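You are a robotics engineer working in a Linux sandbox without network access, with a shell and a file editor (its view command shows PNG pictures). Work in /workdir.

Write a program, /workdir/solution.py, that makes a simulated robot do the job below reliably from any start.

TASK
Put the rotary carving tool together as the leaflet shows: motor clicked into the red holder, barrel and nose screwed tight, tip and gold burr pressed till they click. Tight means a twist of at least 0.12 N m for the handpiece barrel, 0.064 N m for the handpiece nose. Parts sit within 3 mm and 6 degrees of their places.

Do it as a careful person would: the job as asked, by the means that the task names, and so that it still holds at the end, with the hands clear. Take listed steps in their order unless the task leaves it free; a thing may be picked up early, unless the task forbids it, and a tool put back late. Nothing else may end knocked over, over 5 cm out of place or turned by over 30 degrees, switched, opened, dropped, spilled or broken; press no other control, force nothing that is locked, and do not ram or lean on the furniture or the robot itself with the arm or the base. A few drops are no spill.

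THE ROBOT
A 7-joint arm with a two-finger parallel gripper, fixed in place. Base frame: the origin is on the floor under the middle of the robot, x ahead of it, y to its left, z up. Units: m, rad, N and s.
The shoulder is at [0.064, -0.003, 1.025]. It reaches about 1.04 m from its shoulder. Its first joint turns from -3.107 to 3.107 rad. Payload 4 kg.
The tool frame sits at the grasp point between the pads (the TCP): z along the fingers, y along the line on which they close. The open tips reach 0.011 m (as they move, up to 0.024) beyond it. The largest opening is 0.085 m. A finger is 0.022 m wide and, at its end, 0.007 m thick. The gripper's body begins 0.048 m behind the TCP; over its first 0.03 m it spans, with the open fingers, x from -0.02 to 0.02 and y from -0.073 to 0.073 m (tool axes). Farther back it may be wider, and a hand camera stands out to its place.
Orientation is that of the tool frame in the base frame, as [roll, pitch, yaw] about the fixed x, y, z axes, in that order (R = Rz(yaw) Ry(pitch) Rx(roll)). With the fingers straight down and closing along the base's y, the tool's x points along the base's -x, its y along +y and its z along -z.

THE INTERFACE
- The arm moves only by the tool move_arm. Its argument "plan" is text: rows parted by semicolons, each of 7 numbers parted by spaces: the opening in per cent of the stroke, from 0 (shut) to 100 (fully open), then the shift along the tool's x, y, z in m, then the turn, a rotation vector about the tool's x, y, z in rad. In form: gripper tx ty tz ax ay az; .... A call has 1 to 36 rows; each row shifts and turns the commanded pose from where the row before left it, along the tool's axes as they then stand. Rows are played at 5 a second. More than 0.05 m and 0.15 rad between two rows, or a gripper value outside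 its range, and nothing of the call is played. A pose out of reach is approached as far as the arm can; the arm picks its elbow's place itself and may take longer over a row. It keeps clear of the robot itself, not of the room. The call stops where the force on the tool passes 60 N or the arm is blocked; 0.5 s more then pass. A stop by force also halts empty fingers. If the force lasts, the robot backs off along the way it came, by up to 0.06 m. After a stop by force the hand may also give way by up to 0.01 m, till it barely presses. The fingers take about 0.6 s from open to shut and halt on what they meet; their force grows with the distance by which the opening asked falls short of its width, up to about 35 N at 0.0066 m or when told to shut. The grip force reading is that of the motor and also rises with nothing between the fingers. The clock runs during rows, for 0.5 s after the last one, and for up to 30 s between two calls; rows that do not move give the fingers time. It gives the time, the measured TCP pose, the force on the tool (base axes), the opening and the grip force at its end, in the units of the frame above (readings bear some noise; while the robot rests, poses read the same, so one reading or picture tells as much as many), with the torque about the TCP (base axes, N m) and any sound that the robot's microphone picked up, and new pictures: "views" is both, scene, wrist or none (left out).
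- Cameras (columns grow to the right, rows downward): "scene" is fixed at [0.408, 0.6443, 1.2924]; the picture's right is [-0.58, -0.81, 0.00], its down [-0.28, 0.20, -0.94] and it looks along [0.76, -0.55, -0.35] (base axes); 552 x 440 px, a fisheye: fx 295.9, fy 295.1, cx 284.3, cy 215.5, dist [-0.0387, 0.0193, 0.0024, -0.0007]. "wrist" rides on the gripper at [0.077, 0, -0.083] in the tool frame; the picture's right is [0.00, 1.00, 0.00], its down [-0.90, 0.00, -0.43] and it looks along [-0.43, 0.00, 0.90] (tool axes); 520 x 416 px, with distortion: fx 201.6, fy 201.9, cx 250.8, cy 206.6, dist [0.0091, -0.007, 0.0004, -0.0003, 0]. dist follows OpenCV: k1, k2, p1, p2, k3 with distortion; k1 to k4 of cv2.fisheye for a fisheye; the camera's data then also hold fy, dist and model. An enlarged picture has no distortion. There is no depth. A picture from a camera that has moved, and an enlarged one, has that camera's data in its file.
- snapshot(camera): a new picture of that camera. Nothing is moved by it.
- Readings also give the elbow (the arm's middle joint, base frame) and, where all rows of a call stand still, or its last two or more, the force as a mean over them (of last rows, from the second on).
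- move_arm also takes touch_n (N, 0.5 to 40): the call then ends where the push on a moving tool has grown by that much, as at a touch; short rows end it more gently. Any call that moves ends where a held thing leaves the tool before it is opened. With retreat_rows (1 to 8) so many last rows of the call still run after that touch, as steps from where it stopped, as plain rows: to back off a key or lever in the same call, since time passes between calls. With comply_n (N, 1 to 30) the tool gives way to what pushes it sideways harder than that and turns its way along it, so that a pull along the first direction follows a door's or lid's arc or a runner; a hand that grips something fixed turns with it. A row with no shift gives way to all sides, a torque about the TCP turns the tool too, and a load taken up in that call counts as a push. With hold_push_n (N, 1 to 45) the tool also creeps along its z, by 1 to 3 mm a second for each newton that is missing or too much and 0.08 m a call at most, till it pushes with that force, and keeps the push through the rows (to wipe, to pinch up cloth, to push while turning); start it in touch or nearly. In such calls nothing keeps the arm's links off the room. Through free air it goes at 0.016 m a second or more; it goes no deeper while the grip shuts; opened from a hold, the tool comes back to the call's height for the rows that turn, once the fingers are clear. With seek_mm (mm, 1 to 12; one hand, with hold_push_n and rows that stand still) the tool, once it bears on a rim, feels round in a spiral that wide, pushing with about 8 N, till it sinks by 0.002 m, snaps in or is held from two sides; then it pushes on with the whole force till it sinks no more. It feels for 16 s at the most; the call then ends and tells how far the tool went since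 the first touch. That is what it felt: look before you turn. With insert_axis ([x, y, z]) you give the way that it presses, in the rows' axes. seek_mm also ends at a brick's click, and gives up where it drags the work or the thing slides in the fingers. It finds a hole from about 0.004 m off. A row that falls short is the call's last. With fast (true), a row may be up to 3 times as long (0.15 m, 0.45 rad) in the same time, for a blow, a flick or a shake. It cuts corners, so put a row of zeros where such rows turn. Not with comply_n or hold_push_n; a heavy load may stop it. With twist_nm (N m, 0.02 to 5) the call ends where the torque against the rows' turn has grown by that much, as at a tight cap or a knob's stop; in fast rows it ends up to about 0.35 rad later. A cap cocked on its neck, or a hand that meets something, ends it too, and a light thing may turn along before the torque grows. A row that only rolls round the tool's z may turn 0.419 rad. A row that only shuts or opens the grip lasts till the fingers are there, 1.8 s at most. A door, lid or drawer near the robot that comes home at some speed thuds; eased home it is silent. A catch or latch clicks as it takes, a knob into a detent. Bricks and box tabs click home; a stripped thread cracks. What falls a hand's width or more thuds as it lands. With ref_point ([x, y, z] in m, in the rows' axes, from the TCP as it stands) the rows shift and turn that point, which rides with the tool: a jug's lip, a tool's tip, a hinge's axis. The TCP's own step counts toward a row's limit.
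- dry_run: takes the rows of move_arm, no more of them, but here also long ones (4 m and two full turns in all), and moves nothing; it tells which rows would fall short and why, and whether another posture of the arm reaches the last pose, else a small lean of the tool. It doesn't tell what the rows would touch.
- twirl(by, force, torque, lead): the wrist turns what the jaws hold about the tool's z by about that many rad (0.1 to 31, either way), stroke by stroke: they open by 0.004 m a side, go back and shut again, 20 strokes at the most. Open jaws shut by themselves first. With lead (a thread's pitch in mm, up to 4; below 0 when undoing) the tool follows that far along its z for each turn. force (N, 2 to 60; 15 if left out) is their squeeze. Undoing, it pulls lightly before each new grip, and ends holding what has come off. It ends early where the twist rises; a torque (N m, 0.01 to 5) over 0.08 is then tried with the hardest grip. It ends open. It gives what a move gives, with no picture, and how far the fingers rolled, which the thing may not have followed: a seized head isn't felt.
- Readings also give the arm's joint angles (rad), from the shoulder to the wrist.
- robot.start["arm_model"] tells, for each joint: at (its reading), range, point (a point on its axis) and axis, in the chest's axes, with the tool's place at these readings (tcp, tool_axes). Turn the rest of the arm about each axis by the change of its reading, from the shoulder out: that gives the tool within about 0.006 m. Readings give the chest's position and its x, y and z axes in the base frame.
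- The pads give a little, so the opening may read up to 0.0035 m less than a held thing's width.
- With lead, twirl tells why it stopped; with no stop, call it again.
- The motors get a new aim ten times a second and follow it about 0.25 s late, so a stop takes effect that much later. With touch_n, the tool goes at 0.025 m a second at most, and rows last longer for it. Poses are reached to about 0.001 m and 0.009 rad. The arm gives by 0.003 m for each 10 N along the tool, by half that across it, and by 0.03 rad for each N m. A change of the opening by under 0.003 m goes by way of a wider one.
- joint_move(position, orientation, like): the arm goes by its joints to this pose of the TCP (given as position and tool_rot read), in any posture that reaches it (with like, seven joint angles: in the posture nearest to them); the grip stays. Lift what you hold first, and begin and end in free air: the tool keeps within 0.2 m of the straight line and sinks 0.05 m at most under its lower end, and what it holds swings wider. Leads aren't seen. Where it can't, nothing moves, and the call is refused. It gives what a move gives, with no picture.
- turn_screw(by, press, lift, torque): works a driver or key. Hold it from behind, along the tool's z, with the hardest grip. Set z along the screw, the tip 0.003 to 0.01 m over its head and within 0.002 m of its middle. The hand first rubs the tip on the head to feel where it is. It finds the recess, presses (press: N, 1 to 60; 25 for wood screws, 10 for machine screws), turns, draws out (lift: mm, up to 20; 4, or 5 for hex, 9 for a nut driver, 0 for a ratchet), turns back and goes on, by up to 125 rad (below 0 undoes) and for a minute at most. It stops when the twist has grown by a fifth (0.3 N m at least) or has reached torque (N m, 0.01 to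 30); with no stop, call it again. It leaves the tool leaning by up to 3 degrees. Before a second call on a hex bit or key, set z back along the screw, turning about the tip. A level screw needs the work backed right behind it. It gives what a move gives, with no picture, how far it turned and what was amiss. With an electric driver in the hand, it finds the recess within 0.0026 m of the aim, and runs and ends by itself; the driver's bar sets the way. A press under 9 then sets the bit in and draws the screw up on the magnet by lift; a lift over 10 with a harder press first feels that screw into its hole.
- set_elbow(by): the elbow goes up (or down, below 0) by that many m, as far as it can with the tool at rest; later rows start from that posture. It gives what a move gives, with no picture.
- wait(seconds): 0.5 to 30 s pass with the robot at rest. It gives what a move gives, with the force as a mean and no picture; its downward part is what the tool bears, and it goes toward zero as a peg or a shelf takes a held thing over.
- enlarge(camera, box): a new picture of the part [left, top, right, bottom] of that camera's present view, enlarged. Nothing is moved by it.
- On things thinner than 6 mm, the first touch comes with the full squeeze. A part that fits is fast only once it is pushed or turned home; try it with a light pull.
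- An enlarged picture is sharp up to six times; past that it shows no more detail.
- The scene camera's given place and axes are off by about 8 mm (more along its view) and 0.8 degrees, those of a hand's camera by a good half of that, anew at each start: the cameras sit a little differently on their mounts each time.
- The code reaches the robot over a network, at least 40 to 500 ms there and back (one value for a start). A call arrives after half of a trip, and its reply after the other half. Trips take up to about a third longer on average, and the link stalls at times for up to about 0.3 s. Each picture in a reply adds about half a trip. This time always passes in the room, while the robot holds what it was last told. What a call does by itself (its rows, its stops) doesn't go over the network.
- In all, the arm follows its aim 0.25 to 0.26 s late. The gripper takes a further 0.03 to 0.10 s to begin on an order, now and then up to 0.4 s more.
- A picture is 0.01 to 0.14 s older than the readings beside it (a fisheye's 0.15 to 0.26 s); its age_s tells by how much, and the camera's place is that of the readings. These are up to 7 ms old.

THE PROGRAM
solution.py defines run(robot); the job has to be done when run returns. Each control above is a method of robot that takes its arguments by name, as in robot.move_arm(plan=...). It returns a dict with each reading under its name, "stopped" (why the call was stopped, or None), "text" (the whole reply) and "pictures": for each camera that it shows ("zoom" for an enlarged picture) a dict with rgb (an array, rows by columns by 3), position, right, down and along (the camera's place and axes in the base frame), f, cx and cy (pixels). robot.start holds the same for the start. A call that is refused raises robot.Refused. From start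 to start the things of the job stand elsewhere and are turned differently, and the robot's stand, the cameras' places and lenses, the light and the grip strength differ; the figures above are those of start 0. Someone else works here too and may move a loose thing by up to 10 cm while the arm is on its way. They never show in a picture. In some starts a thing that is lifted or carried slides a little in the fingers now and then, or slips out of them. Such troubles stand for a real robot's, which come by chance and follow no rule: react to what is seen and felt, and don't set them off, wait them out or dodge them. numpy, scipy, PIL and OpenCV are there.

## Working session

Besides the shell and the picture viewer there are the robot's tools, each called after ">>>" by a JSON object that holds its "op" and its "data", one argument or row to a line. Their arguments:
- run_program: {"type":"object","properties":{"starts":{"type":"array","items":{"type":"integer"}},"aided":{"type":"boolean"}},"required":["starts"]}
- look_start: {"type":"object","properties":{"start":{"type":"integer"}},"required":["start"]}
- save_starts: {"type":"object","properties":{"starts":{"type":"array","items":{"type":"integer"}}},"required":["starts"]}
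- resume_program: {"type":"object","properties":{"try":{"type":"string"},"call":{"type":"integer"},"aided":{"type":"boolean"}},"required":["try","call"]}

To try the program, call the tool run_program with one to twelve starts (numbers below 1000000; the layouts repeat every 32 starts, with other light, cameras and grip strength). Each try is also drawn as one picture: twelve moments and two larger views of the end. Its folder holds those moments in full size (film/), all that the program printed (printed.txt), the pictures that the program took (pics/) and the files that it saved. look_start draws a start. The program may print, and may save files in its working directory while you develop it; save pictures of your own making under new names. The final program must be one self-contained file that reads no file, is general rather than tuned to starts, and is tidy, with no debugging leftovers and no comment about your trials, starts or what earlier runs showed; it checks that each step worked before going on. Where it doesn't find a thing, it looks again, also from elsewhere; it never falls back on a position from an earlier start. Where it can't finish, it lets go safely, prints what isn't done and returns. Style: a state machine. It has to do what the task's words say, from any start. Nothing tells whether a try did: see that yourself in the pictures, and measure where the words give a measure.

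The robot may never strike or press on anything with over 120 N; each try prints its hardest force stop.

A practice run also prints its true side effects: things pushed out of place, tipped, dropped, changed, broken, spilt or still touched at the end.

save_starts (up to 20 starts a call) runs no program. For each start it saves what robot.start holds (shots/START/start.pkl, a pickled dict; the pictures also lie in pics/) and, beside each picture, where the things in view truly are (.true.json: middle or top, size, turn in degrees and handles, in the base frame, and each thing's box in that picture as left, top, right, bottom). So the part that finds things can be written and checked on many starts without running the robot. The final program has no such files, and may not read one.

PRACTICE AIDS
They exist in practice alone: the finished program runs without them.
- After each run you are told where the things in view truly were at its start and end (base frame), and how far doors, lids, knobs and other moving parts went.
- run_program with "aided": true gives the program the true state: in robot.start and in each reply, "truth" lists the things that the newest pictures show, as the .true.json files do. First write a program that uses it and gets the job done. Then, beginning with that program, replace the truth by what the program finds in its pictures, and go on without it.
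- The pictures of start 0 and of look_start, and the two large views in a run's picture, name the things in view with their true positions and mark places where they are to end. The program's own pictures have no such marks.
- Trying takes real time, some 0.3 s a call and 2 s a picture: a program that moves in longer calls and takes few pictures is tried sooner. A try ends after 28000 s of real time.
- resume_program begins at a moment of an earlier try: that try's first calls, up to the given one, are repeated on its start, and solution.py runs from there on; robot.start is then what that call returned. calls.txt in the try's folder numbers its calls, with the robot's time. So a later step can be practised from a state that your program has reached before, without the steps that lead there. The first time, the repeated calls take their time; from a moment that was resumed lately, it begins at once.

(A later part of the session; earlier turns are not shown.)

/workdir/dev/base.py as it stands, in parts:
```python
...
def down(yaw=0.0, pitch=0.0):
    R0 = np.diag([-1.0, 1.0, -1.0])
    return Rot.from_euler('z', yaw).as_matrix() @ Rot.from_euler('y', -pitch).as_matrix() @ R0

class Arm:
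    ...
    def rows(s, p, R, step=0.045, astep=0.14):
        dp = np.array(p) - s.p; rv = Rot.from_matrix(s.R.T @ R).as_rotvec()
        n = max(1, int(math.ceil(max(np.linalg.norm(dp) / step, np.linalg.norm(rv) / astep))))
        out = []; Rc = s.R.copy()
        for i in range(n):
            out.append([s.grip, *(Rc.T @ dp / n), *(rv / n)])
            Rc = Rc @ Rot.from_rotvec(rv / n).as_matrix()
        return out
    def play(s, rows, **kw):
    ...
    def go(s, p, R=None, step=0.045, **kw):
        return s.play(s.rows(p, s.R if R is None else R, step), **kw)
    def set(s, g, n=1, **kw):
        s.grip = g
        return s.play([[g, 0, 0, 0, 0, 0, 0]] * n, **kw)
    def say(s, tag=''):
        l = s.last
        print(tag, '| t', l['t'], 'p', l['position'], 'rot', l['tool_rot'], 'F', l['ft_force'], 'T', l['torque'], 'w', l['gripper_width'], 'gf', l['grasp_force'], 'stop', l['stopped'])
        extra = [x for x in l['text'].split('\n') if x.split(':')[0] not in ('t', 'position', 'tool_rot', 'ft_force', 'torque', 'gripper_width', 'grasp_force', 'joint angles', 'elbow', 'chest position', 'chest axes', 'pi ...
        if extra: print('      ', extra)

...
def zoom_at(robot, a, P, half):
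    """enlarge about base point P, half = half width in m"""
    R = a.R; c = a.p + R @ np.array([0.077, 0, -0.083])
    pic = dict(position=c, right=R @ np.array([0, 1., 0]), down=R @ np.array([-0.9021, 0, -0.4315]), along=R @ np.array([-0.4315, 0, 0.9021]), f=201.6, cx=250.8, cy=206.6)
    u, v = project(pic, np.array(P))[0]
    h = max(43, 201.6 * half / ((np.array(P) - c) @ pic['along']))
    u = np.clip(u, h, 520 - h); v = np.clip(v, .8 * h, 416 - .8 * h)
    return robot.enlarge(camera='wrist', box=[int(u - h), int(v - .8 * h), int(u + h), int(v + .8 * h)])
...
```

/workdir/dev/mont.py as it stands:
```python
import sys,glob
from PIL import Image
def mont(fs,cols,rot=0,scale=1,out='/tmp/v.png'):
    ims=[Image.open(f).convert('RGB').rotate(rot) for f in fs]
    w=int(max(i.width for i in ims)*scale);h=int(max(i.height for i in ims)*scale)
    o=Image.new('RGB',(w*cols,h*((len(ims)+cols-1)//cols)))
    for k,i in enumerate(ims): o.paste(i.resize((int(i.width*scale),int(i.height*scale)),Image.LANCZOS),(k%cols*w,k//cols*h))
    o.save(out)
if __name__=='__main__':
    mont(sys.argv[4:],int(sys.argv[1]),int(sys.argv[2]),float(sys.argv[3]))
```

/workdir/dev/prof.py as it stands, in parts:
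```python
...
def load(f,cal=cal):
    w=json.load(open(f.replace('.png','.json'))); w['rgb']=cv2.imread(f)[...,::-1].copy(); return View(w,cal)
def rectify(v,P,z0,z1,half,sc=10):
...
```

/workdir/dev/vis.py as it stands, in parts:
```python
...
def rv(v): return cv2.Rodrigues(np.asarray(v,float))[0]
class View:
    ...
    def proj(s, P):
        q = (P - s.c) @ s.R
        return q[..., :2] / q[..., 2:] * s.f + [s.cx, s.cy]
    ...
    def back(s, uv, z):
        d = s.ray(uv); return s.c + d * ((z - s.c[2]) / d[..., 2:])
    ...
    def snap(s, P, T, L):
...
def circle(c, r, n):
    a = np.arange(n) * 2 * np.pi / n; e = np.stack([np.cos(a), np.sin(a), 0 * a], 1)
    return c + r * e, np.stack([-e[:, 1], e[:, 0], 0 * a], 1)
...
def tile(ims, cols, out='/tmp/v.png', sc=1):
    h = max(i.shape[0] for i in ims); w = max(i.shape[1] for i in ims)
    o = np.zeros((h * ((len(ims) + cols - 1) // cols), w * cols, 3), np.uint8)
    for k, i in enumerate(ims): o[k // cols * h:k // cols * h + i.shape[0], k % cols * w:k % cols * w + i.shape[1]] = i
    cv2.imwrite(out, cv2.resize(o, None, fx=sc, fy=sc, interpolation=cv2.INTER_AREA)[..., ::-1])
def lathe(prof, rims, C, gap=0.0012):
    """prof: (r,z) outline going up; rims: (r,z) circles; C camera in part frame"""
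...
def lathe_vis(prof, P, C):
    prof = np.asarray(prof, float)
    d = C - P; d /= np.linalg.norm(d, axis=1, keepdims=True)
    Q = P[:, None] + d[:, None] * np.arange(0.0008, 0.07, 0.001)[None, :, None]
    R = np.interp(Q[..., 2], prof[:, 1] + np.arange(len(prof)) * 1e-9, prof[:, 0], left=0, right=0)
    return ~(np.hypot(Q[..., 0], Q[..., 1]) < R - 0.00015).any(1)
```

View /tmp/v.png

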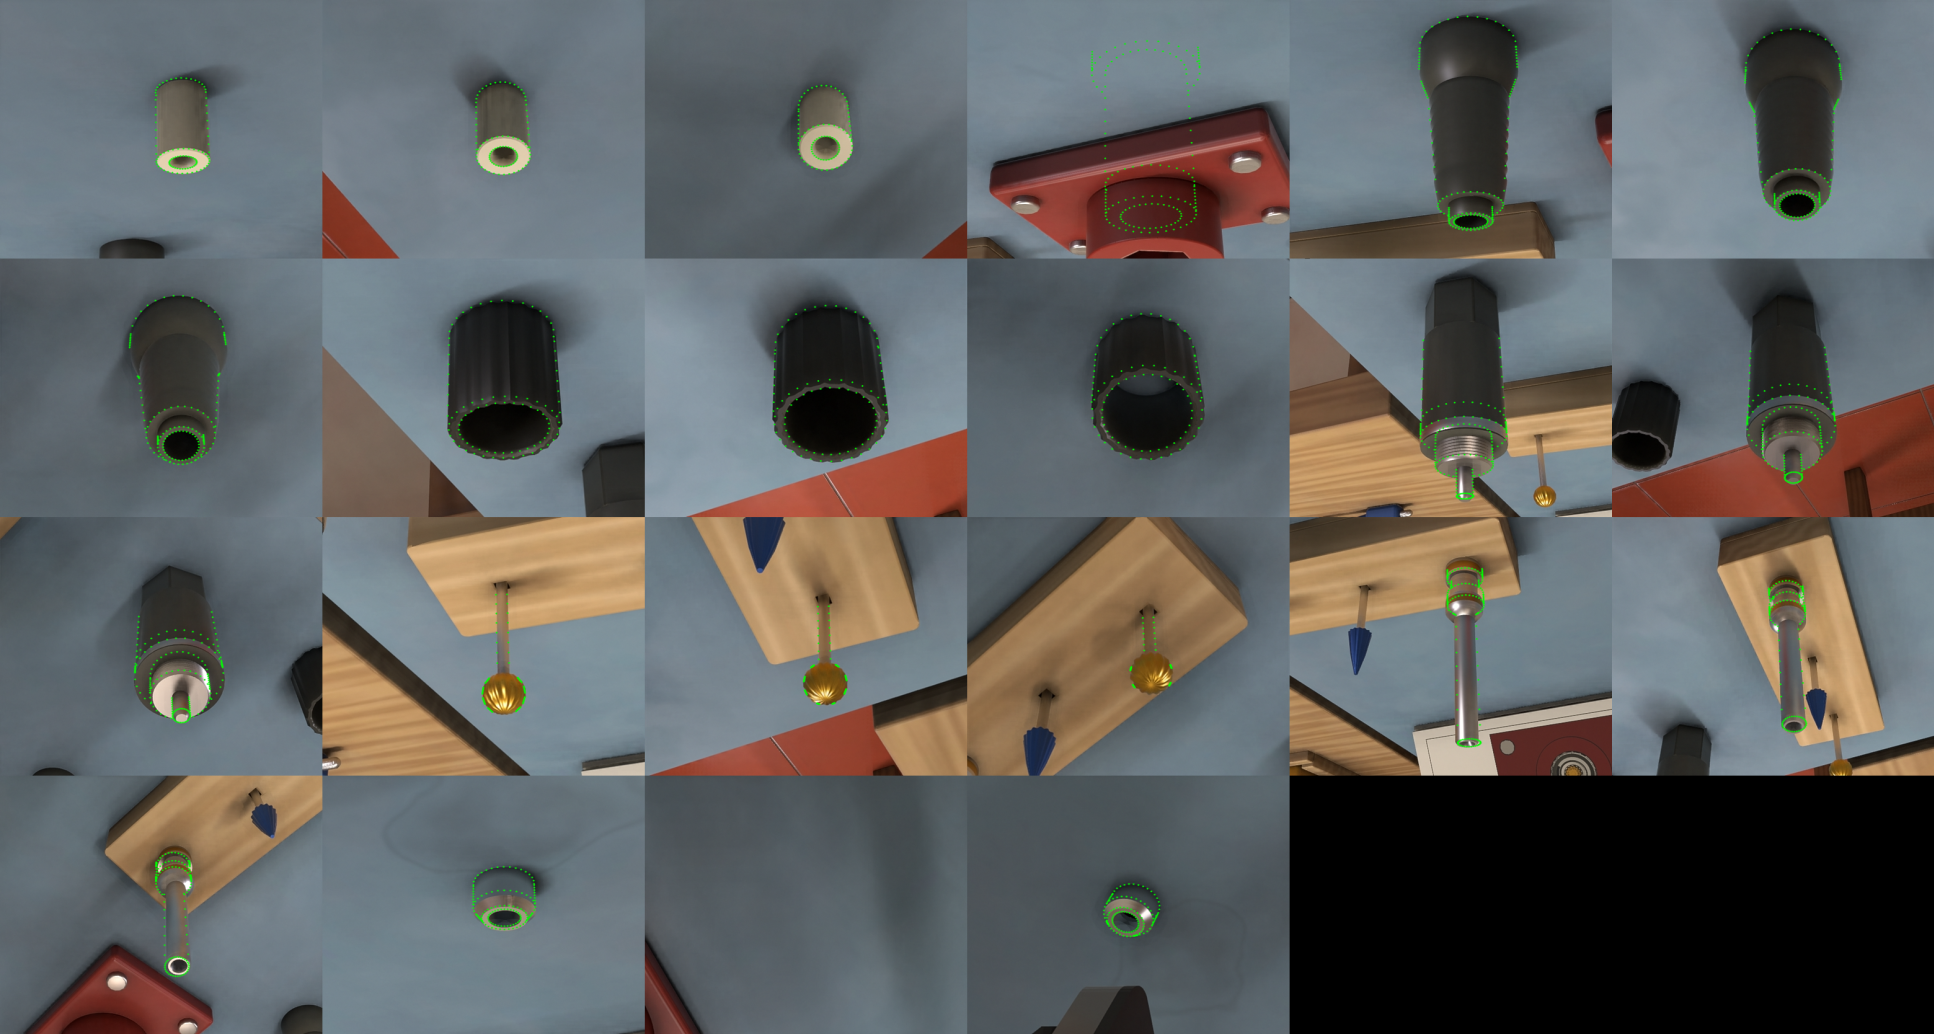

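```bash
cd /workdir; cat > dev/prof3.py <<'EOF'
import sys,glob; sys.path.insert(0,'dev')
from vis import *
from prof import load,rectify
cal=np.load('dev/cal0_cam.npy')[:7]
D=pickle.load(open('runs/008_start0/prof.pkl','rb'))
fs=sorted(glob.glob('runs/005_start0/pics/*zoom.png'))[-9:]
M={'motor':([.6277,-.1099,.7405],[(13.8,16),(13.8,56),(14.1,56),(14.1,60),(9,60),(9,68),(2.5,68),(2.5,79)],[(13.8,16),(14.1,56),(14.1,60),(9,60),(9,68),(2.5,68),(2.5,79)],View(D['motor'][0],cal),(5,85)),
'spindle':([.7238,-.0247,.7515],[(6.5,9),(6.5,14),(5,14),(5,21),(6.5,21),(6.5,26),(3.5,29),(3.5,77)],[(6.5,9),(6.5,14),(6.5,21),(6.5,26),(3.5,29),(3.5,77)],View(D['spindle'][0],cal),(12,92)),
'barrel':([.6088,.1043,.7405],[(14,0),(14,8),(10.7,8),(10.7,40),(9,40),(9,48)],[(14,0),(14,8),(10.7,8),(10.7,40),(9,40),(9,48),(7,48)],load(fs[1]),(-12,68)),
'tip':([.7912,.1285,.7405],[(7.6,0),(7.6,7),(5.6,10)],[(7.6,0),(7.6,7),(5.6,10),(4,10)],View(D['tip'][0],cal),(-12,68))}
ims=[]
for k,(o,pr,ri,v,(z0,z1)) in M.items():
    o=np.array(o);pr=np.array(pr)*1e-3;ri=np.array(ri)*1e-3
    for L in (6,4,2):
        P,T=lathe(pr,ri,v.c-o); kp=lathe_vis(pr,P,v.c-o);P=P[kp];T=T[kp];q,n,w=v.snap(P+o,T,L)
        o[:2]+=least_squares(lambda x:((v.proj(P+o+[x[0],x[1],0])-q)*n).sum(1)*w,[0,0],loss='soft_l1',f_scale=.5,x_scale=.001).x
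    print(k,o)
    sc=14;im=rectify(v,o,z0,z1,17,sc)
    d=o[:2]-v.c[:2]; d/=np.linalg.norm(d); s=np.array([d[1],-d[0],0]); d=np.r_[d,0]
    for p in P+o:
        t=((o-v.c)@d)/((p-v.c)@d); w=v.c+t*(p-v.c)
        cv2.circle(im,(int(((w-o)@s*1e3+17)*sc),int((z1-(w[2]-.74)*1e3)*sc)),1,(255,0,0),-1)
    ims.append(im)
tile(ims,4)
EOF
python3 dev/prof3.py
```

```text
motor [ 0.628 -0.11   0.741]
spindle [ 0.723 -0.025  0.751]
barrel [0.609 0.104 0.741]
tip [0.791 0.129 0.741]
```

View /tmp/v.png

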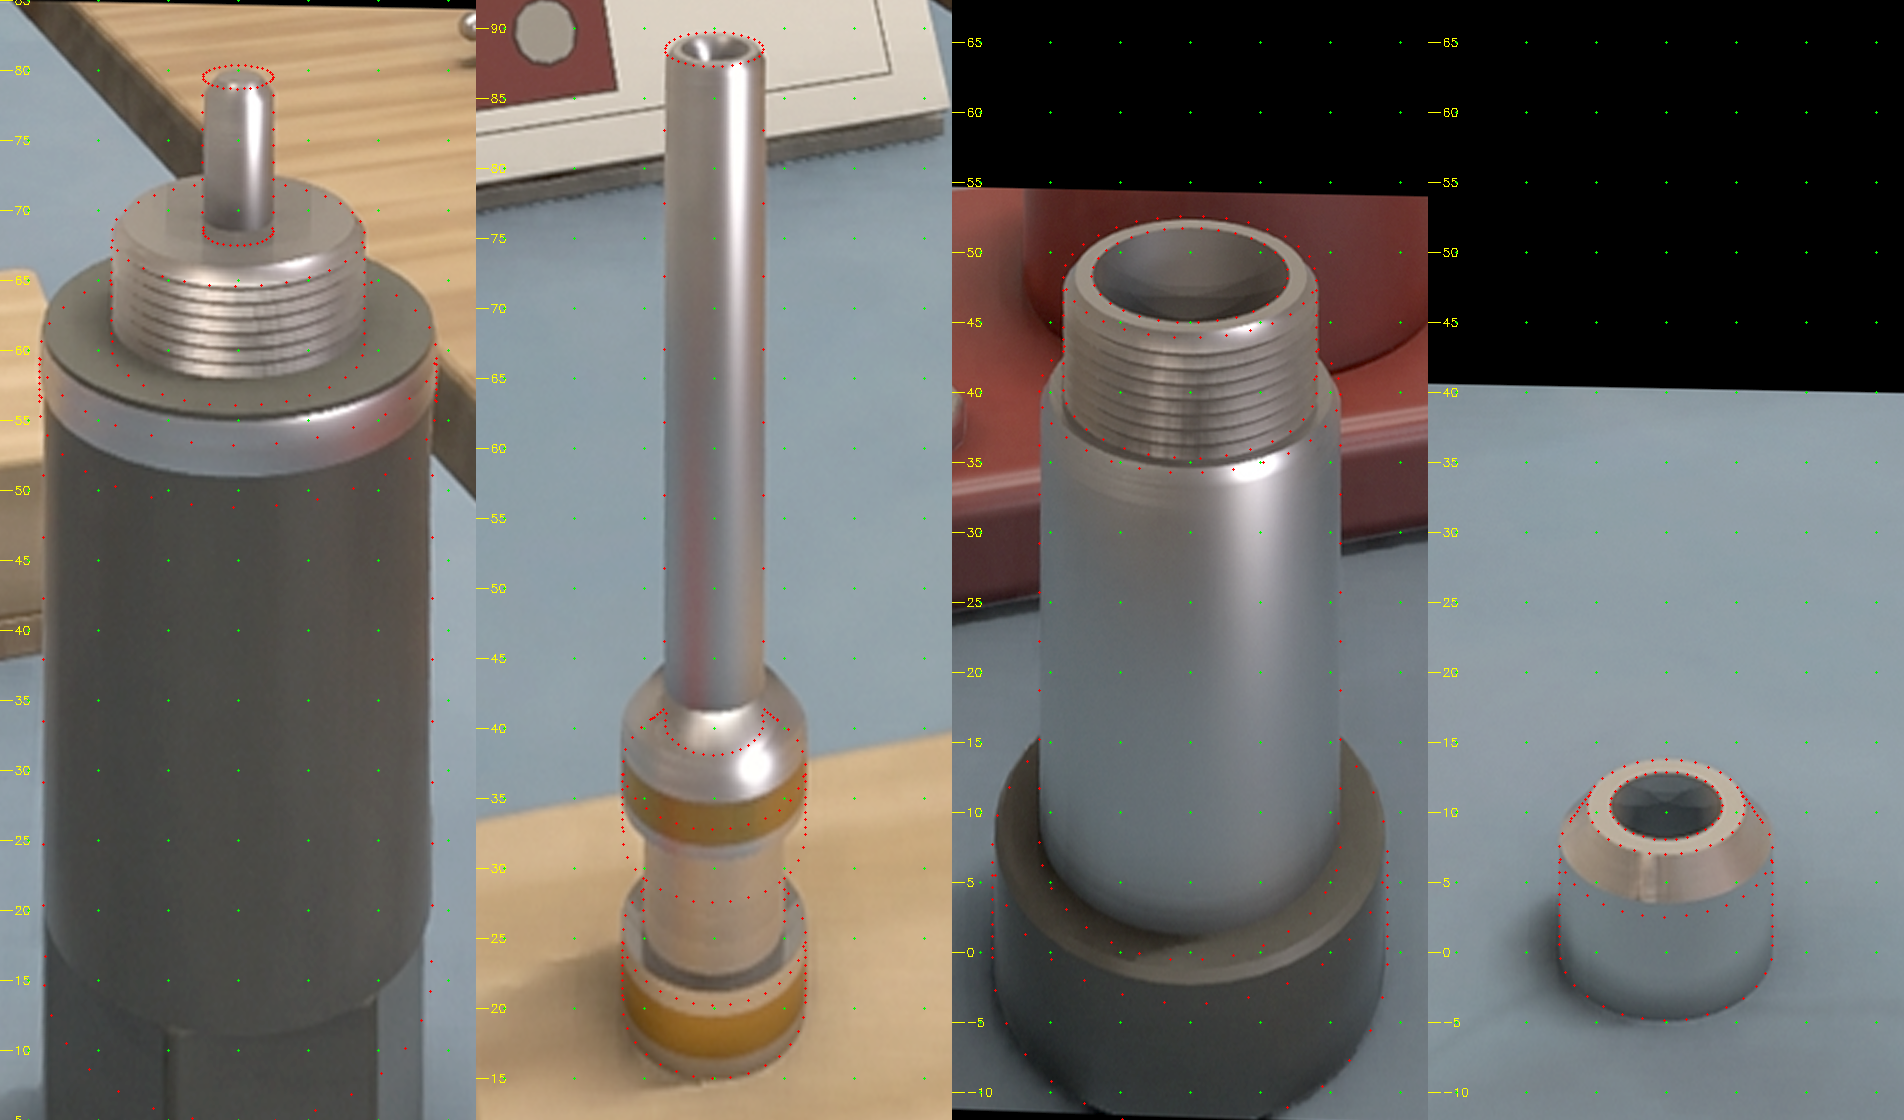

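```bash
cd /workdir; cat > dev/e1.py <<'EOF'
def run(robot):
    a = Arm(robot)
    a.go([0.68, 0.08, 0.92], down(-1.0, 0)); a.set(100, 3)
    p0 = a.p.copy(); R0 = a.R.copy(); q0 = np.array(a.last['joint angles'])
    w0 = robot.enlarge(camera='wrist', box=[200, 200, 300, 280])['pictures']['zoom']
    C0 = np.stack([w0['right'], w0['down'], w0['along']], 1)
    Z = [100, 0, 0, 0, 0, 0, 0]
    def show(t, pic=False):
        e = ''
        if pic:
            w = robot.enlarge(camera='wrist', box=[200, 200, 300, 280])['pictures']['zoom']
            e = np.round(1e3 * R0.T @ (w['position'] - w0['position']), 1), np.round(1e3 * R0.T @ Rot.from_matrix(np.stack([w['right'], w['down'], w['along']], 1) @ C0.T).as_rotvec(), 1)
        print(t, np.round(1e3 * R0.T @ (a.p - p0), 1), np.round(1e3 * Rot.from_matrix(R0.T @ a.R).as_rotvec(), 1), np.round(1e3 * (a.last['joint angles'] - q0)).astype(int), *e)
    for sg in (1, -1):
        for i in range(6):
            a.play([[100, sg * 0.0004, 0, 0, 0, 0, 0], Z]); show('x %d' % sg, True)
    for i in range(4):
        a.play([[100, 0, 0, -0.01, 0, 0, 0], [100, 0, 0, 0.01, 0, 0, 0], Z, Z]); show('updown')
    for i in range(8):
        a.play(a.rows(p0, R0) + [Z]); show('correct')
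    for i in range(5):
        a.play([[100, 0, 0, 0.002, 0, 0, 0]] * 2 + [Z], touch_n=5); show('touch')
EOF
cat dev/base.py dev/e1.py > solution.py
```

```text
(no output)
```

>>> {"op": "run_program", "data": {
  "starts": [0]
}}

```text
start 0: the program ran to its end; ended at 43 s after 44 calls; force stops 0; side effects: none; picture: runs/009_start0/film.png
truly, at the start (base frame, m): drive coupling middle [0.508, 0.068, 0.75], turned 66.0 degrees; collet spindle middle [0.725, -0.024, 0.789], turned -96.0 degrees; ribbed lock ring middle [0.555, -0.123, 0.755], turned -167.0 degrees; handpiece motor middle [0.629, -0.109, 0.779], turned -70.0 degrees; handpiece barrel middle [0.61, 0.105, 0.764], turned 12.0 degrees; handpiece nose middle [0.604, 0.01, 0.765], turned -7.0 degrees; nose tip middle [0.792, 0.129, 0.745], turned -67.0 degrees
truly, at the end (base frame, m): drive coupling middle [0.508, 0.068, 0.75], turned 66.0 degrees; collet spindle middle [0.725, -0.024, 0.789], turned -96.0 degrees; ribbed lock ring middle [0.555, -0.123, 0.755], turned -167.0 degrees; handpiece motor middle [0.629, -0.109, 0.779], turned -70.0 degrees; handpiece barrel middle [0.61, 0.105, 0.764], turned 12.0 degrees; handpiece nose middle [0.604, 0.01, 0.765], turned -7.0 degrees; nose tip middle [0.792, 0.129, 0.745], turned -67.0 degrees; gold ball burr middle [0.716, -0.104, 0.77], turned -96.0 degrees; blue taper burr middle [0.72, -0.064, 0.771], turned -96.0 degrees; burr block middle [0.72, -0.064, 0.75], turned -96.0 degrees; carving tool leaflet middle [0.995, 0.074, 0.873], turned -90.0 degrees; blue plug middle [0.836, -0.26, 0.747], turned -90.0 degrees
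x 1 [ 0.6  0.7 -0.2] [0. 0. 0.] [ 0  2  0 -6  0  2 -2] [ 0.6  1.  -0.1] [ 0.4  0.  -0.3]
x 1 [0.3 0.8 0.4] [0. 0. 0.] [ 0  2  0 -4  0  0 -2] [0.3 1.2 0.8] [ 0.1 -0.   0.2]
x 1 [1.1 2.2 0.3] [0. 0. 0.] [  2   5   0 -11   0   4  -6] [0.8 2.4 0.6] [0.1 0.1 0.3]
x 1 [1.  2.2 0.3] [0. 0. 0.] [  2   5   0 -11   0   4  -6] [0.8 2.4 0.5] [0.  0.1 0.3]
x 1 [1.  2.2 0.3] [0. 0. 0.] [  2   5   0 -11   0   4  -6] [0.8 2.4 0.5] [0.1 0.1 0.3]
x 1 [1.1 2.6 0.3] [0. 0. 0.] [  2   7   0 -14   0   5  -6] [0.8 2.9 0.4] [0.4 0.3 0.3]
x -1 [1.  2.7 0. ] [0. 0. 0.] [  2   7   0 -14   0   5  -6] [0.8 2.9 0.2] [0.  0.1 0.3]
x -1 [0.  3.1 0.9] [0. 0. 0.] [  0   9  -2 -16   0   5  -4] [-0.1  3.3  1.3] [ 0.3 -0.2  0. ]
x -1 [-1.1  3.3  0.8] [0. 0. 0.] [ -2  10  -2 -21   0   7  -4] [-1.2  3.9  1.2] [0.3 0.  0.3]
x -1 [-1.   3.3  0.8] [0. 0. 0.] [ -2  10  -2 -20   0   7  -4] [-1.1  3.9  1.1] [ 0.3 -0.1  0.3]
x -1 [-2.3  2.9  0.8] [0. 0. 0.] [ -5  12  -2 -21   0   7  -2] [-2.4  3.1  1.1] [0.4 0.1 0. ]
x -1 [-2.3  2.9  0.8] [0. 0. 0.] [ -5  10  -2 -21   0   7  -2] [-2.4  3.1  1. ] [ 0.3  0.  -0.1]
updown [-2.5  2.6  0. ] [0. 0. 0.] [ -7  10  -5 -23   4   9  -4]
updown [-1.5  3.   0.2] [0. 0. 0.] [ -5   9  -9 -21   7   9  -6]
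updown [-1.8  3.2  0.6] [0. 0. 0.] [ -9  10 -12 -23   9   9  -7]
updown [-2.   3.   1.8] [0. 0. 0.] [ -9  10 -16 -20  13   4  -9]
correct [ 0.8  0.8 -0.6] [0. 0. 0.] [ -5   0 -16  -6  14   2 -11]
correct [-0.8  0.1 -0.5] [0. 0. 0.] [ -9   2 -17  -7  14   2  -7]
correct [ 0.2 -0.1  0.3] [-1. -0.  0.] [ 5  2 12  1 -8 -2  5]
correct [ 0.1 -0.2  0.5] [0. 0. 0.] [ 5  2 12  1 -8 -2  3]
correct [-0.7  0.2 -0.4] [0. 0. 0.] [ 4  3 12 -6 -8  4  5]
correct [-0.7  0.4 -0.5] [0. 0. 0.] [ 4  3 12 -6 -8  4  5]
correct [0.3 0.1 0.6] [0. 0. 0.] [ 5  2 12  0 -7 -2  3]
correct [ 0.3 -0.1 -0.4] [0. 0. 0.] [ 5  0 10 -2 -7  2  3]
touch [ 0.7 -1.   4. ] [0. 0. 0.] [  5   2  10  12  -7 -12   5]
touch [ 1.  -1.9  7.1] [-1. -0.  0.] [  5   0   9  24  -7 -23   5]
touch [ 1.3 -0.9 10.9] [0. 0. 0.] [  7   5   7  26  -7 -31   5]
touch [ 1.3 -0.8 15. ] [0. 0. 0.] [  7   9   5  31  -7 -40   5]
touch [ 0.3 -0.3 18.6] [0. 0. 0.] [  5  14   3  33  -7 -47   7]
```

```bash
cd /workdir; cat > dev/t1.py <<'EOF'
import sys,glob,re,json; sys.path.insert(0,'dev')
from vis import *
from prof import load
m=pickle.load(open('shots/0/start.pkl','rb'))['arm_model']
def fk(q):
    R=np.eye(3);t=np.zeros(3)
    for a,p,d in zip(m['axis'],m['point'],np.array(q)-m['at']):
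        a=np.array(a)/np.linalg.norm(a);Q=rv(a*d); t=t+R@(p-Q@p);R=R@Q
    return t+R@m['tcp']+[0,0,1.0247],R@np.array(m['tool_axes']).T
from base import down
p0=np.array([.68,.08,.92]);R0=down(-1.0)
q0=least_squares(lambda q:np.r_[fk(q)[0]-p0,Rot.from_matrix(fk(q)[1]@R0.T).as_rotvec(),1e-3*(q[2]-.1)],[.1,.9,.1,1,-.1,1.2,2.2]).x
print(q0)
for l in open('runs/009_start0/printed.txt'):
    g=re.findall(r'\[(.*?)\]',l); dq=np.round(np.array(g[2].split(),float)/1.745)*1.745e-3
    p,R=fk(q0+dq); print(l[:8],np.array(g[0].split(),float),(R0.T@(p-p0)*1e3).round(1),(Rot.from_matrix(R0.T@R).as_rotvec()*1e3).round(1))
V=[load(f) for f in sorted(glob.glob('runs/009_start0/pics/*zoom.png'))]
g=lambda v:cv2.cvtColor(v.rgb,cv2.COLOR_RGB2GRAY)
pts=cv2.goodFeaturesToTrack(g(V[0]),60,.02,10); P=V[0].back(pts[:,0],.76)
for v in V[1:]:
    q,st,_=cv2.calcOpticalFlowPyrLK(g(V[0]),g(v),pts,None); print(np.median(q[:,0]-v.proj(P),0)/v.f*1e3,end=' ')
EOF
python3 dev/t1.py
```

```text
[ 0.167  0.858  0.1    0.939 -0.078  1.348  2.057]
x 1 [ 0. [ 0.6  0.7 -0.2] [-0.5  1.2 -0.5] [-1.5 -0.9  1.3]
x 1 [0.3 [0.3 0.8 0.4] [-0.5  1.   0. ] [-1.5 -0.9  1.5]
x 1 [1.1 [1.1 2.2 0.3] [0.1 2.6 0.1] [-1.4 -1.   2.7]
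x 1 [1.  [1.  2.2 0.3] [0.1 2.6 0.1] [-1.4 -1.   2.7]
x 1 [1.  [1.  2.2 0.3] [0.1 2.6 0.1] [-1.4 -1.   2.7]
x 1 [1.1 [1.1 2.6 0.3] [-0.1  3.2  0.1] [-1.4 -1.1  2.4]
x -1 [1. [1.  2.7 0. ] [-0.1  3.2  0.1] [-1.4 -1.1  2.4]
x -1 [0. [0.  3.1 0.9] [-0.5  3.5  0.7] [-1.8  0.   1.2]
x -1 [-1 [-1.1  3.3  0.8] [-1.9  4.2  0.2] [-3.4 -0.8  2.5]
x -1 [-1 [-1.   3.3  0.8] [-1.6  3.6  0.7] [-1.8 -0.1  2.7]
x -1 [-2 [-2.3  2.9  0.8] [-3.8  3.1  1.3] [-1.7 -0.2  4.3]
x -1 [-2 [-2.3  2.9  0.8] [-3.9  3.3  0.2] [-3.3 -0.8  4.3]
updown [ [-2.5  2.6  0. ] [-4.3  3.1 -0.3] [-2.8 -1.4  4.6]
updown [ [-1.5  3.   0.2] [-2.5  3.4 -0.9] [-2.3 -1.9  1.8]
updown [ [-1.8  3.2  0.6] [-3.6  3.3 -0.3] [-2.6 -1.   4.3]
updown [ [-2.   3.   1.8] [-3.2  3.8  0.8] [-3.6 -2.4  3.2]
correct  [ 0.8  0.8 -0.6] [-0.2  1.1 -1.5] [-1.5 -2.7  2. ]
correct  [-0.8  0.1 -0.5] [-1.6  1.  -0.9] [-2.  -1.6  0.8]
correct  [ 0.2 -0.1  0.3] [-0.1 -0.1  1.5] [ 1.2 -0.3 -0.4]
correct  [ 0.1 -0.2  0.5] [-0.1 -0.1  1.5] [ 1.2 -0.4  1.3]
correct  [-0.7  0.2 -0.4] [-1.3  0.3  0.5] [ 1.3 -0.4  0.7]
correct  [-0.7  0.4 -0.5] [-1.3  0.3  0.5] [ 1.3 -0.4  0.7]
correct  [0.3 0.1 0.6] [-0.8  0.3  1. ] [ 0.5 -2.6  0.8]
correct  [ 0.3 -0.1 -0.4] [ 0.1  0.4 -0.6] [-0.1 -1.2 -0.5]
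touch [  [ 0.7 -1.   4. ] [ 0.3 -0.8  4.7] [ 1.6 -0.8 -1.1]
touch [  [ 1.  -1.9  7.1] [ 1.3 -1.7  7.4] [ 1.1  0.3 -1.2]
touch [  [ 1.3 -0.9 10.9] [ 2.3  0.3 11.2] [-0.8  0.2 -4. ]
touch [  [ 1.3 -0.8 15. ] [ 2.8  0.8 14.9] [-1.1  1.1 -4.7]
touch [  [ 0.3 -0.3 18.6] [ 2.1  1.3 18.8] [-1.4  1.8 -5.6]
[-0.365 -0.021] [0.15  0.154] [-0.59 -0.13] [-0.376 -0.115] [-0.48  -0.087] [-0.985  0.245] [-0.454  0.041] [-0.352  0.353] [-0.087  0.508] [0.407 0.544] [-0.534  0.368] [-0.271  0.351] 
```

```bash
cd /workdir; cat > dev/x.py <<'EOF'
CAL = np.array([-4.794, 1.979, 9.26, 4.215, 1.46, 11.341, 1.341]) * 1e-3
BIAS = np.array([-1.1, -0.55, -0.1]) * 1e-3
H = np.array([0.68, 0.08])
Z6 = [0] * 6
def fine(a, p, R, tol=0.00035, n=10):
    for i in range(n):
        a.play(a.rows(p, R, 0.03) + [[a.grip] + Z6] * 2)
        e = a.p - p
        if np.hypot(*e[:2]) < tol and abs(e[2]) < 0.001: break
    print('  fine', i + 1, np.round(e * 1e3, 1), np.round(Rot.from_matrix(a.R @ R.T).as_rotvec() * 1e3, 1))
def hand(robot, a, dz=0.012, half=0.05, tag=None):
    z = zoom_at(robot, a, a.p + a.R @ [0, 0, dz], half)['pictures']['zoom']
    if tag: pickle.dump((a.last, z), open(tag + '.pkl', 'wb'))
    return z
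def pick(robot, a, xy, z, yaw, tag, open_=60, top=0.9, dz=0.012):
    a.grip = open_
    a.go([a.p[0], a.p[1], max(a.p[2], top)]); a.go([*xy, a.p[2]], down(yaw)); a.go([*xy, z + 0.05], down(yaw))
    fine(a, np.array([*xy, z]), down(yaw)); hand(robot, a, dz, tag=tag + '_pre')
    a.set(0, 2); a.say(tag + ' shut'); hand(robot, a, dz, tag=tag + '_shut')
    a.go(a.p + [0, 0, 0.03], step=0.01); a.go([a.p[0], a.p[1], top]); a.set(0, 2); a.say(tag + ' lifted'); hand(robot, a, dz, tag=tag + '_up')
def lower(a, d, n=4, step=0.002):
    k = int(math.ceil(d / step)); a.play([[a.grip, 0, 0, d / k, 0, 0, 0]] * k, touch_n=n); a.say('lower')
def push(a, f, rows=10, **kw):
    a.play([[a.grip] + Z6] * rows, hold_push_n=f, **kw); a.say('push %s %s' % (f, kw))
EOF
cat > dev/e1.py <<'EOF'
def run(robot):
    a = Arm(robot)
    a.go([0.55, 0.0, 1.0], down(-0.3, 0))
    yaw = math.radians(-70)
    pick(robot, a, [0.6289, -0.1093], 0.792, yaw, 'motor', 80, dz=0.02)
    R = down(-math.pi / 2)
    a.go([*H, 0.9], R); fine(a, np.array([*H, 0.7735 + 0.052 + 0.003]), R); hand(robot, a, 0.03, tag='motor_over')
    lower(a, 0.008); hand(robot, a, 0.03, tag='motor_in')
    lower(a, 0.02)
    lower(a, 0.01, 15)
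    lower(a, 0.01, 15)
    hand(robot, a, 0.03, tag='motor_home')
EOF
cat > dev/mk.sh <<'EOF'
cd /workdir; cat dev/base.py dev/x.py dev/e1.py > solution.py
EOF
sh dev/mk.sh
```

```text
(no output)
```

>>> {"op": "run_program", "data": {
  "starts": [0]
}}

```text
start 0: the program ran to its end; ended at 42 s after 31 calls; force stops 0; side effects: hp motor is still touched; picture: runs/010_start0/film.png
truly, at the start (base frame, m): drive coupling middle [0.508, 0.068, 0.75], turned 66.0 degrees; collet spindle middle [0.725, -0.024, 0.789], turned -96.0 degrees; ribbed lock ring middle [0.555, -0.123, 0.755], turned -167.0 degrees; handpiece motor middle [0.629, -0.109, 0.779], turned -70.0 degrees; handpiece barrel middle [0.61, 0.105, 0.764], turned 12.0 degrees; handpiece nose middle [0.604, 0.01, 0.765], turned -7.0 degrees; nose tip middle [0.792, 0.129, 0.745], turned -67.0 degrees
truly, at the end (base frame, m): drive coupling middle [0.508, 0.068, 0.75], turned 66.0 degrees; ribbed lock ring middle [0.555, -0.123, 0.755], turned -167.0 degrees; handpiece motor middle [0.68, 0.08, 0.792], turned -90.0 degrees; handpiece barrel middle [0.61, 0.105, 0.764], turned 12.0 degrees; handpiece nose middle [0.604, 0.01, 0.765], turned -7.0 degrees; nose tip middle [0.792, 0.129, 0.745], turned -67.0 degrees; gold ball burr middle [0.716, -0.104, 0.77], turned -96.0 degrees; blue taper burr middle [0.72, -0.064, 0.771], turned -96.0 degrees; burr block middle [0.72, -0.064, 0.75], turned -96.0 degrees; carving tool leaflet middle [0.995, 0.074, 0.873], turned -90.0 degrees
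  fine 9 [-0.2  0.  -0.5] [ 2.3 -6.2  0.1]
motor shut | t 23.5 p [0.6286, -0.1095, 0.7912] rot [3.14, 0.004, 1.925] F [-0.3, -0.5, 0.9] T [0.01, 0.01, -0.01] w 0.0274 gf 34.7 stop None
       ['mean force: [0.05, -0.19, 0.02]', "joints allow a turn about the tool's z of: [5.934, -1.571]"]
motor lifted | t 27.5 p [0.6273, -0.1081, 0.9002] rot [3.141, -0.002, 1.927] F [-0.2, -0.5, -1.1] T [-0.01, -0.03, -0.02] w 0.0274 gf 34.9 stop None
       ['mean force: [0.11, 0.07, -1.37]', "joints allow a turn about the tool's z of: [5.934, -1.396]"]
  fine 3 [-0.1 -0.3 -0.2] [-3.   1.6 -1.8]
lower | t 35.4 p [0.6791, 0.0801, 0.8224] rot [-3.14, 0.003, 1.569] F [-0.1, -0.3, -0.6] T [-0.02, 0.0, 0.0] w 0.0274 gf 34.6 stop None
       ["joints allow a turn about the tool's z of: [5.061, -1.92]"]
lower | t 38.5 p [0.6798, 0.0797, 0.8041] rot [3.141, 0.002, 1.569] F [0.9, 1.1, 0.3] T [0.03, -0.05, 0.01] w 0.0274 gf 34.7 stop stopped in row 10: the force on the tool changed by as much as was asked; the commanded pose now lies on the row's line, as far along as the tool got
       ["joints allow a turn about the tool's z of: [5.061, -2.094]", "stopped in row 10: the force on the tool changed by as much as was asked; the commanded pose now lies on the row's line, as far along as the tool got"]
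lower | t 40.2 p [0.6799, 0.0799, 0.8031] rot [3.141, 0.003, 1.569] F [-4.4, -1.0, 13.3] T [-0.04, 0.12, -0.01] w 0.0274 gf 34.7 stop None
       ["joints allow a turn about the tool's z of: [5.061, -2.094]", 'heard: snap']
lower | t 42.2 p [0.6799, 0.0799, 0.8031] rot [3.141, 0.003, 1.571] F [-0.3, 0.5, 0.8] T [0.0, -0.07, -0.02] w 0.0274 gf 35.1 stop stopped in row 5: the force on the tool changed by as much as was asked; the commanded pose now lies on the row's line, as far along as the tool got
       ["joints allow a turn about the tool's z of: [5.061, -2.094]", "stopped in row 5: the force on the tool changed by as much as was asked; the commanded pose now lies on the row's line, as far along as the tool got"]
```

```bash
cd /workdir; python3 dev/mont.py 3 180 1 runs/010_start0/pics/*zoom.png; tail -3 runs/010_start0/calls.txt
```

```text
29 40.2 s move_arm
30 42.2 s move_arm
31 42.3 s enlarge
```

View /tmp/v.png

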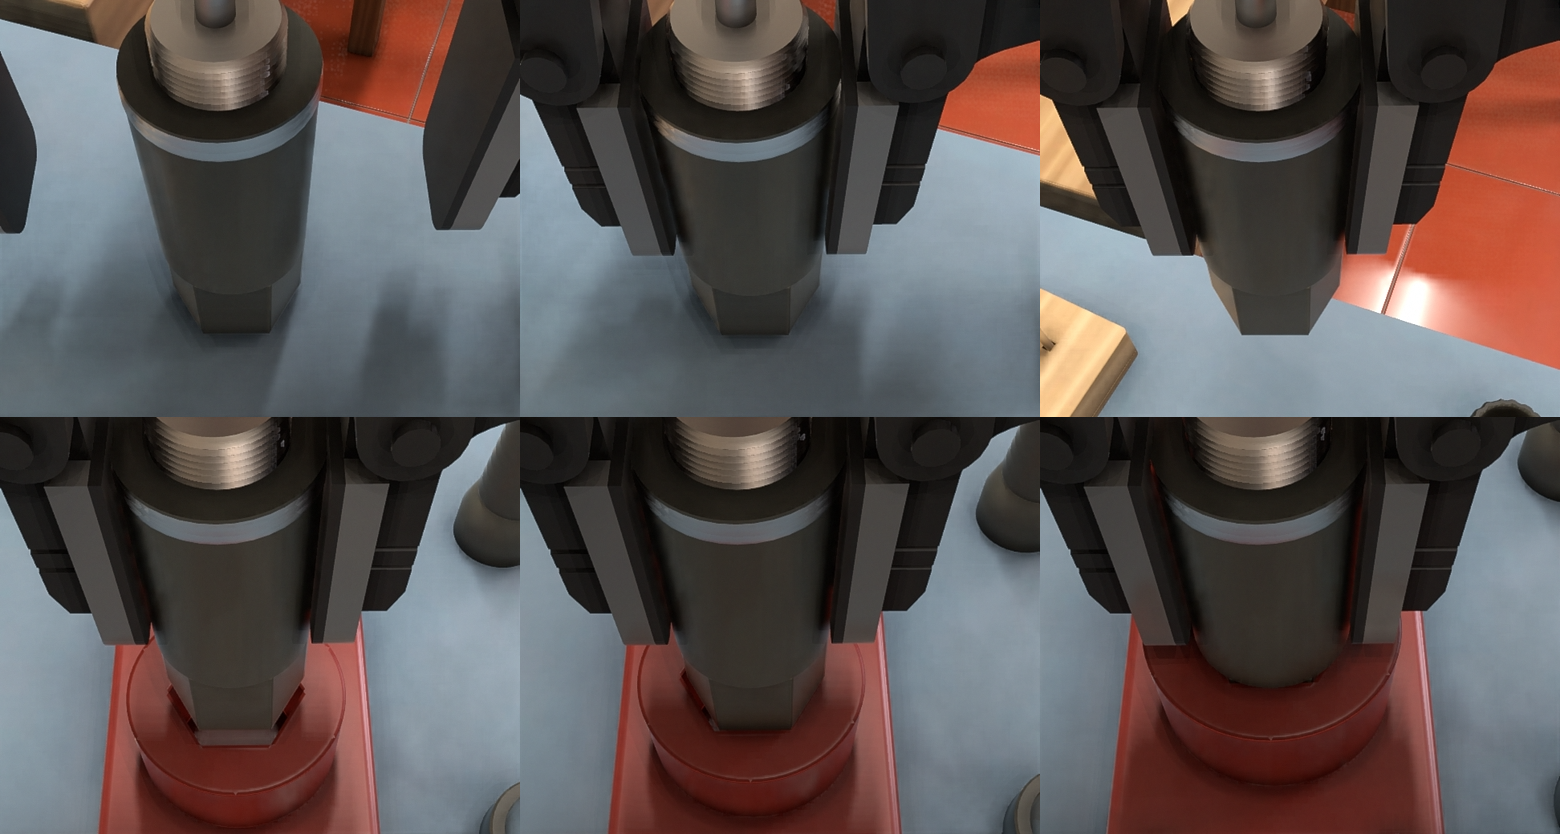

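```bash
cd /workdir; cat >> dev/x.py <<'EOF'
def release(robot, a, g=60, up=0.06):
    a.set(g, 3); a.say('open'); a.go(a.p + [0, 0, up], step=0.02)
def look(robot, a, z, tag, half=0.05):
    a.set(100, 3)
    p = zoom_at(robot, a, [*H, z], half)['pictures']['zoom']; pickle.dump((a.last, p), open(tag + '.pkl', 'wb'))
EOF
cat > dev/e1.py <<'EOF'
def run(robot):
    a = Arm(robot); R = down(-math.pi / 2)
    release(robot, a, 70, 0.07); look(robot, a, 0.81, 'a_motor')
    pick(robot, a, [0.5079, 0.068], 0.769, -1.57, 'coupling', 45, dz=0.018)
    a.go([*H, 0.9], R); fine(a, np.array([*H, 0.831 + 0.029 + 0.003]), R); hand(robot, a, 0.03, 0.03, tag='coupling_over')
    lower(a, 0.008); hand(robot, a, 0.03, 0.03, tag='coupling_in')
    lower(a, 0.01)
    lower(a, 0.005, 10)
    hand(robot, a, 0.03, 0.03, tag='coupling_home')
    release(robot, a, 40, 0.04); look(robot, a, 0.83, 'a_coupling')
    pick(robot, a, [0.7244, -0.0241], 0.811, -0.2, 'spindle', 40, 0.93, dz=0.025)
    a.go([*H, 0.93], R); fine(a, np.array([*H, 0.842 + 0.060 + 0.003]), R); hand(robot, a, 0.05, 0.04, tag='spindle_over')
    lower(a, 0.008); hand(robot, a, 0.05, 0.04, tag='spindle_in')
    lower(a, 0.01)
    lower(a, 0.005, 10)
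    hand(robot, a, 0.05, 0.04, tag='spindle_home')
    release(robot, a, 40, 0.05); look(robot, a, 0.87, 'a_spindle', 0.07)
EOF
sh dev/mk.sh
```

```text
(no output)
```

>>> {"op": "resume_program", "data": {
  "try": "runs/010_start0",
  "call": 30
}}

```text
start 0: the program ran to its end; ended at 121 s after 68 calls; force stops 0; side effects: none; picture: runs/011_start0/film.png
truly, at the start (base frame, m): drive coupling middle [0.508, 0.068, 0.75], turned 66.0 degrees; collet spindle middle [0.725, -0.024, 0.789], turned -96.0 degrees; ribbed lock ring middle [0.555, -0.123, 0.755], turned -167.0 degrees; handpiece motor middle [0.629, -0.109, 0.779], turned -70.0 degrees; handpiece barrel middle [0.61, 0.105, 0.764], turned 12.0 degrees; handpiece nose middle [0.604, 0.01, 0.765], turned -7.0 degrees; nose tip middle [0.792, 0.129, 0.745], turned -67.0 degrees
truly, at the end (base frame, m): drive coupling middle [0.68, 0.08, 0.831], turned 68.0 degrees; collet spindle middle [0.68, 0.08, 0.871], turned -174.0 degrees; ribbed lock ring middle [0.555, -0.123, 0.755], turned -167.0 degrees; handpiece motor middle [0.68, 0.08, 0.792], turned -90.0 degrees; handpiece barrel middle [0.61, 0.105, 0.764], turned 12.0 degrees; handpiece nose middle [0.604, 0.01, 0.765], turned -7.0 degrees; nose tip middle [0.792, 0.129, 0.745], turned -67.0 degrees; gold ball burr middle [0.716, -0.104, 0.77], turned -96.0 degrees; blue taper burr middle [0.72, -0.064, 0.771], turned -96.0 degrees; burr block middle [0.72, -0.064, 0.75], turned -96.0 degrees; carving tool leaflet middle [0.995, 0.074, 0.873], turned -90.0 degrees; blue plug middle [0.836, -0.26, 0.747], turned -90.0 degrees
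much as was asked; the commanded pose now lies on the row's line, as far along as the tool got
       ["joints allow a turn about the tool's z of: [5.061, -1.92]", "stopped in row 3: the force on the tool changed by as much as was asked; the commanded pose now lies on the row's line, as far along as the tool got"]
lower | t 76.2 p [0.6804, 0.0795, 0.8542] rot [-3.137, -0.004, 1.573] F [-2.1, -0.1, 0.8] T [0.02, 0.07, -0.02] w 0.0119 gf 34.2 stop None
       ["joints allow a turn about the tool's z of: [5.061, -1.92]"]
open | t 78.0 p [0.6809, 0.0795, 0.8536] rot [-3.137, -0.004, 1.573] F [-0.3, 0.1, -0.4] T [-0.01, -0.01, 0.02] w 0.0341 gf 0.1 stop None
       ['mean force: [-0.56, 0.13, 0.13]', "joints allow a turn about the tool's z of: [5.061, -1.92]"]
  fine 3 [-0.3  0.1  0.9] [-1.2  2.3  1.4]
spindle shut | t 92.1 p [0.7248, -0.0235, 0.8113] rot [-3.138, 0.004, 2.936] F [-0.5, -0.3, 1.2] T [-0.02, -0.01, 0.0] w 0.0071 gf 35.1 stop None
       ['mean force: [-0.1, 0.02, 0.35]', "joints allow a turn about the tool's z of: [6.283, -0.175]"]
spindle lifted | t 95.9 p [0.723, -0.024, 0.929] rot [3.14, 0.004, 2.936] F [0.4, -1.0, 0.1] T [-0.01, -0.01, -0.01] w 0.0071 gf 34.6 stop None
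       ['mean force: [0.09, 0.15, -0.54]', "joints allow a turn about the tool's z of: [6.283, 0.0]"]
  fine 9 [-0.1  0.1  0.3] [-2.  -4.6  5.2]
lower | t 112.1 p [0.6786, 0.0798, 0.8972] rot [3.135, 0.0, 1.576] F [0.8, 0.7, 0.4] T [0.03, -0.02, -0.01] w 0.0071 gf 34.4 stop None
       ["joints allow a turn about the tool's z of: [5.061, -1.745]"]
lower | t 114.0 p [0.6792, 0.0804, 0.8924] rot [3.137, 0.0, 1.576] F [0.6, -0.3, 0.6] T [0.04, -0.04, 0.01] w 0.0071 gf 34.6 stop stopped in row 5: the force on the tool changed by as much as was asked; the commanded pose now lies on the row's line, as far along as the tool got
       ["joints allow a turn about the tool's z of: [5.061, -1.745]", "stopped in row 5: the force on the tool changed by as much as was asked; the commanded pose now lies on the row's line, as far along as the tool got"]
lower | t 115.3 p [0.6793, 0.0805, 0.8923] rot [3.137, 0.0, 1.576] F [-1.1, -0.4, 4.7] T [0.01, 0.07, 0.01] w 0.0071 gf 34.3 stop None
       ["joints allow a turn about the tool's z of: [5.061, -1.92]"]
open | t 117.5 p [0.6793, 0.0805, 0.8924] rot [3.137, 0.002, 1.576] F [1.1, -0.1, -0.2] T [-0.01, -0.02, 0.03] w 0.0341 gf 0.0 stop None
       ['mean force: [-0.26, 0.14, 0.02]', "joints allow a turn about the tool's z of: [5.061, -1.745]"]
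```

```bash
cd /workdir; cat > dev/pr.sh <<'EOF'
sed -e "s/\"joints allow[^\"]*\"//; s/; the commanded pose now[^\"]*//g; s/the force on the tool changed by as much as was asked/TOUCH/g" $1/printed.txt | grep -v '^ *\[\]$' | grep -v '^ *\[, "stopped[^,]*\]$' | cut -c1-${2:-260}
EOF
sh dev/pr.sh runs/011_start0 | head -14; python3 dev/mont.py 5 180 0.7 $(ls runs/011_start0/pics/*zoom.png | tail -15); tail -1 runs/011_start0/calls.txt
```

```text
open | t 41.5 p [0.6798, 0.0797, 0.8036] rot [3.14, -0.002, 1.572] F [1.1, -0.4, 0.7] T [-0.02, 0.0, 0.03] w 0.0596 gf 0.1 stop None
       ['mean force: [-0.2, 0.2, 0.11]', ]
  fine 8 [0.3 0.  0.2] [-9.  -3.6  0.4]
coupling shut | t 62.3 p [0.5082, 0.068, 0.7693] rot [3.138, 0.009, 1.572] F [1.2, -0.6, 0.3] T [0.01, -0.01, 0.01] w 0.0119 gf 34.8 stop None
       ['mean force: [-0.27, 0.01, 0.13]', ]
coupling lifted | t 67.2 p [0.5077, 0.0695, 0.9007] rot [3.138, 0.009, 1.572] F [0.5, -0.2, -0.5] T [-0.03, -0.01, -0.03] w 0.0119 gf 34.5 stop None
       ['mean force: [0.01, 0.1, 0.04]', ]
  fine 2 [-0.2  0.1  0.9] [4.  3.6 2.2]
lower | t 73.5 p [0.6805, 0.0798, 0.858] rot [-3.137, -0.004, 1.573] F [-2.2, 0.4, 2.1] T [0.0, 0.09, -0.03] w 0.0119 gf 34.9 stop None
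lower | t 75.0 p [0.6802, 0.0796, 0.8575] rot [-3.138, -0.002, 1.573] F [-0.6, -0.1, -0.6] T [0.02, 0.0, 0.0] w 0.0119 gf 34.8 stop stopped in row 3: TOUCH
lower | t 76.2 p [0.6804, 0.0795, 0.8542] rot [-3.137, -0.004, 1.573] F [-2.1, -0.1, 0.8] T [0.02, 0.07, -0.02] w 0.0119 gf 34.2 stop None
open | t 78.0 p [0.6809, 0.0795, 0.8536] rot [-3.137, -0.004, 1.573] F [-0.3, 0.1, -0.4] T [-0.01, -0.01, 0.02] w 0.0341 gf 0.1 stop None
       ['mean force: [-0.56, 0.13, 0.13]', ]
  fine 3 [-0.3  0.1  0.9] [-1.2  2.3  1.4]
98 120.6 s enlarge
```

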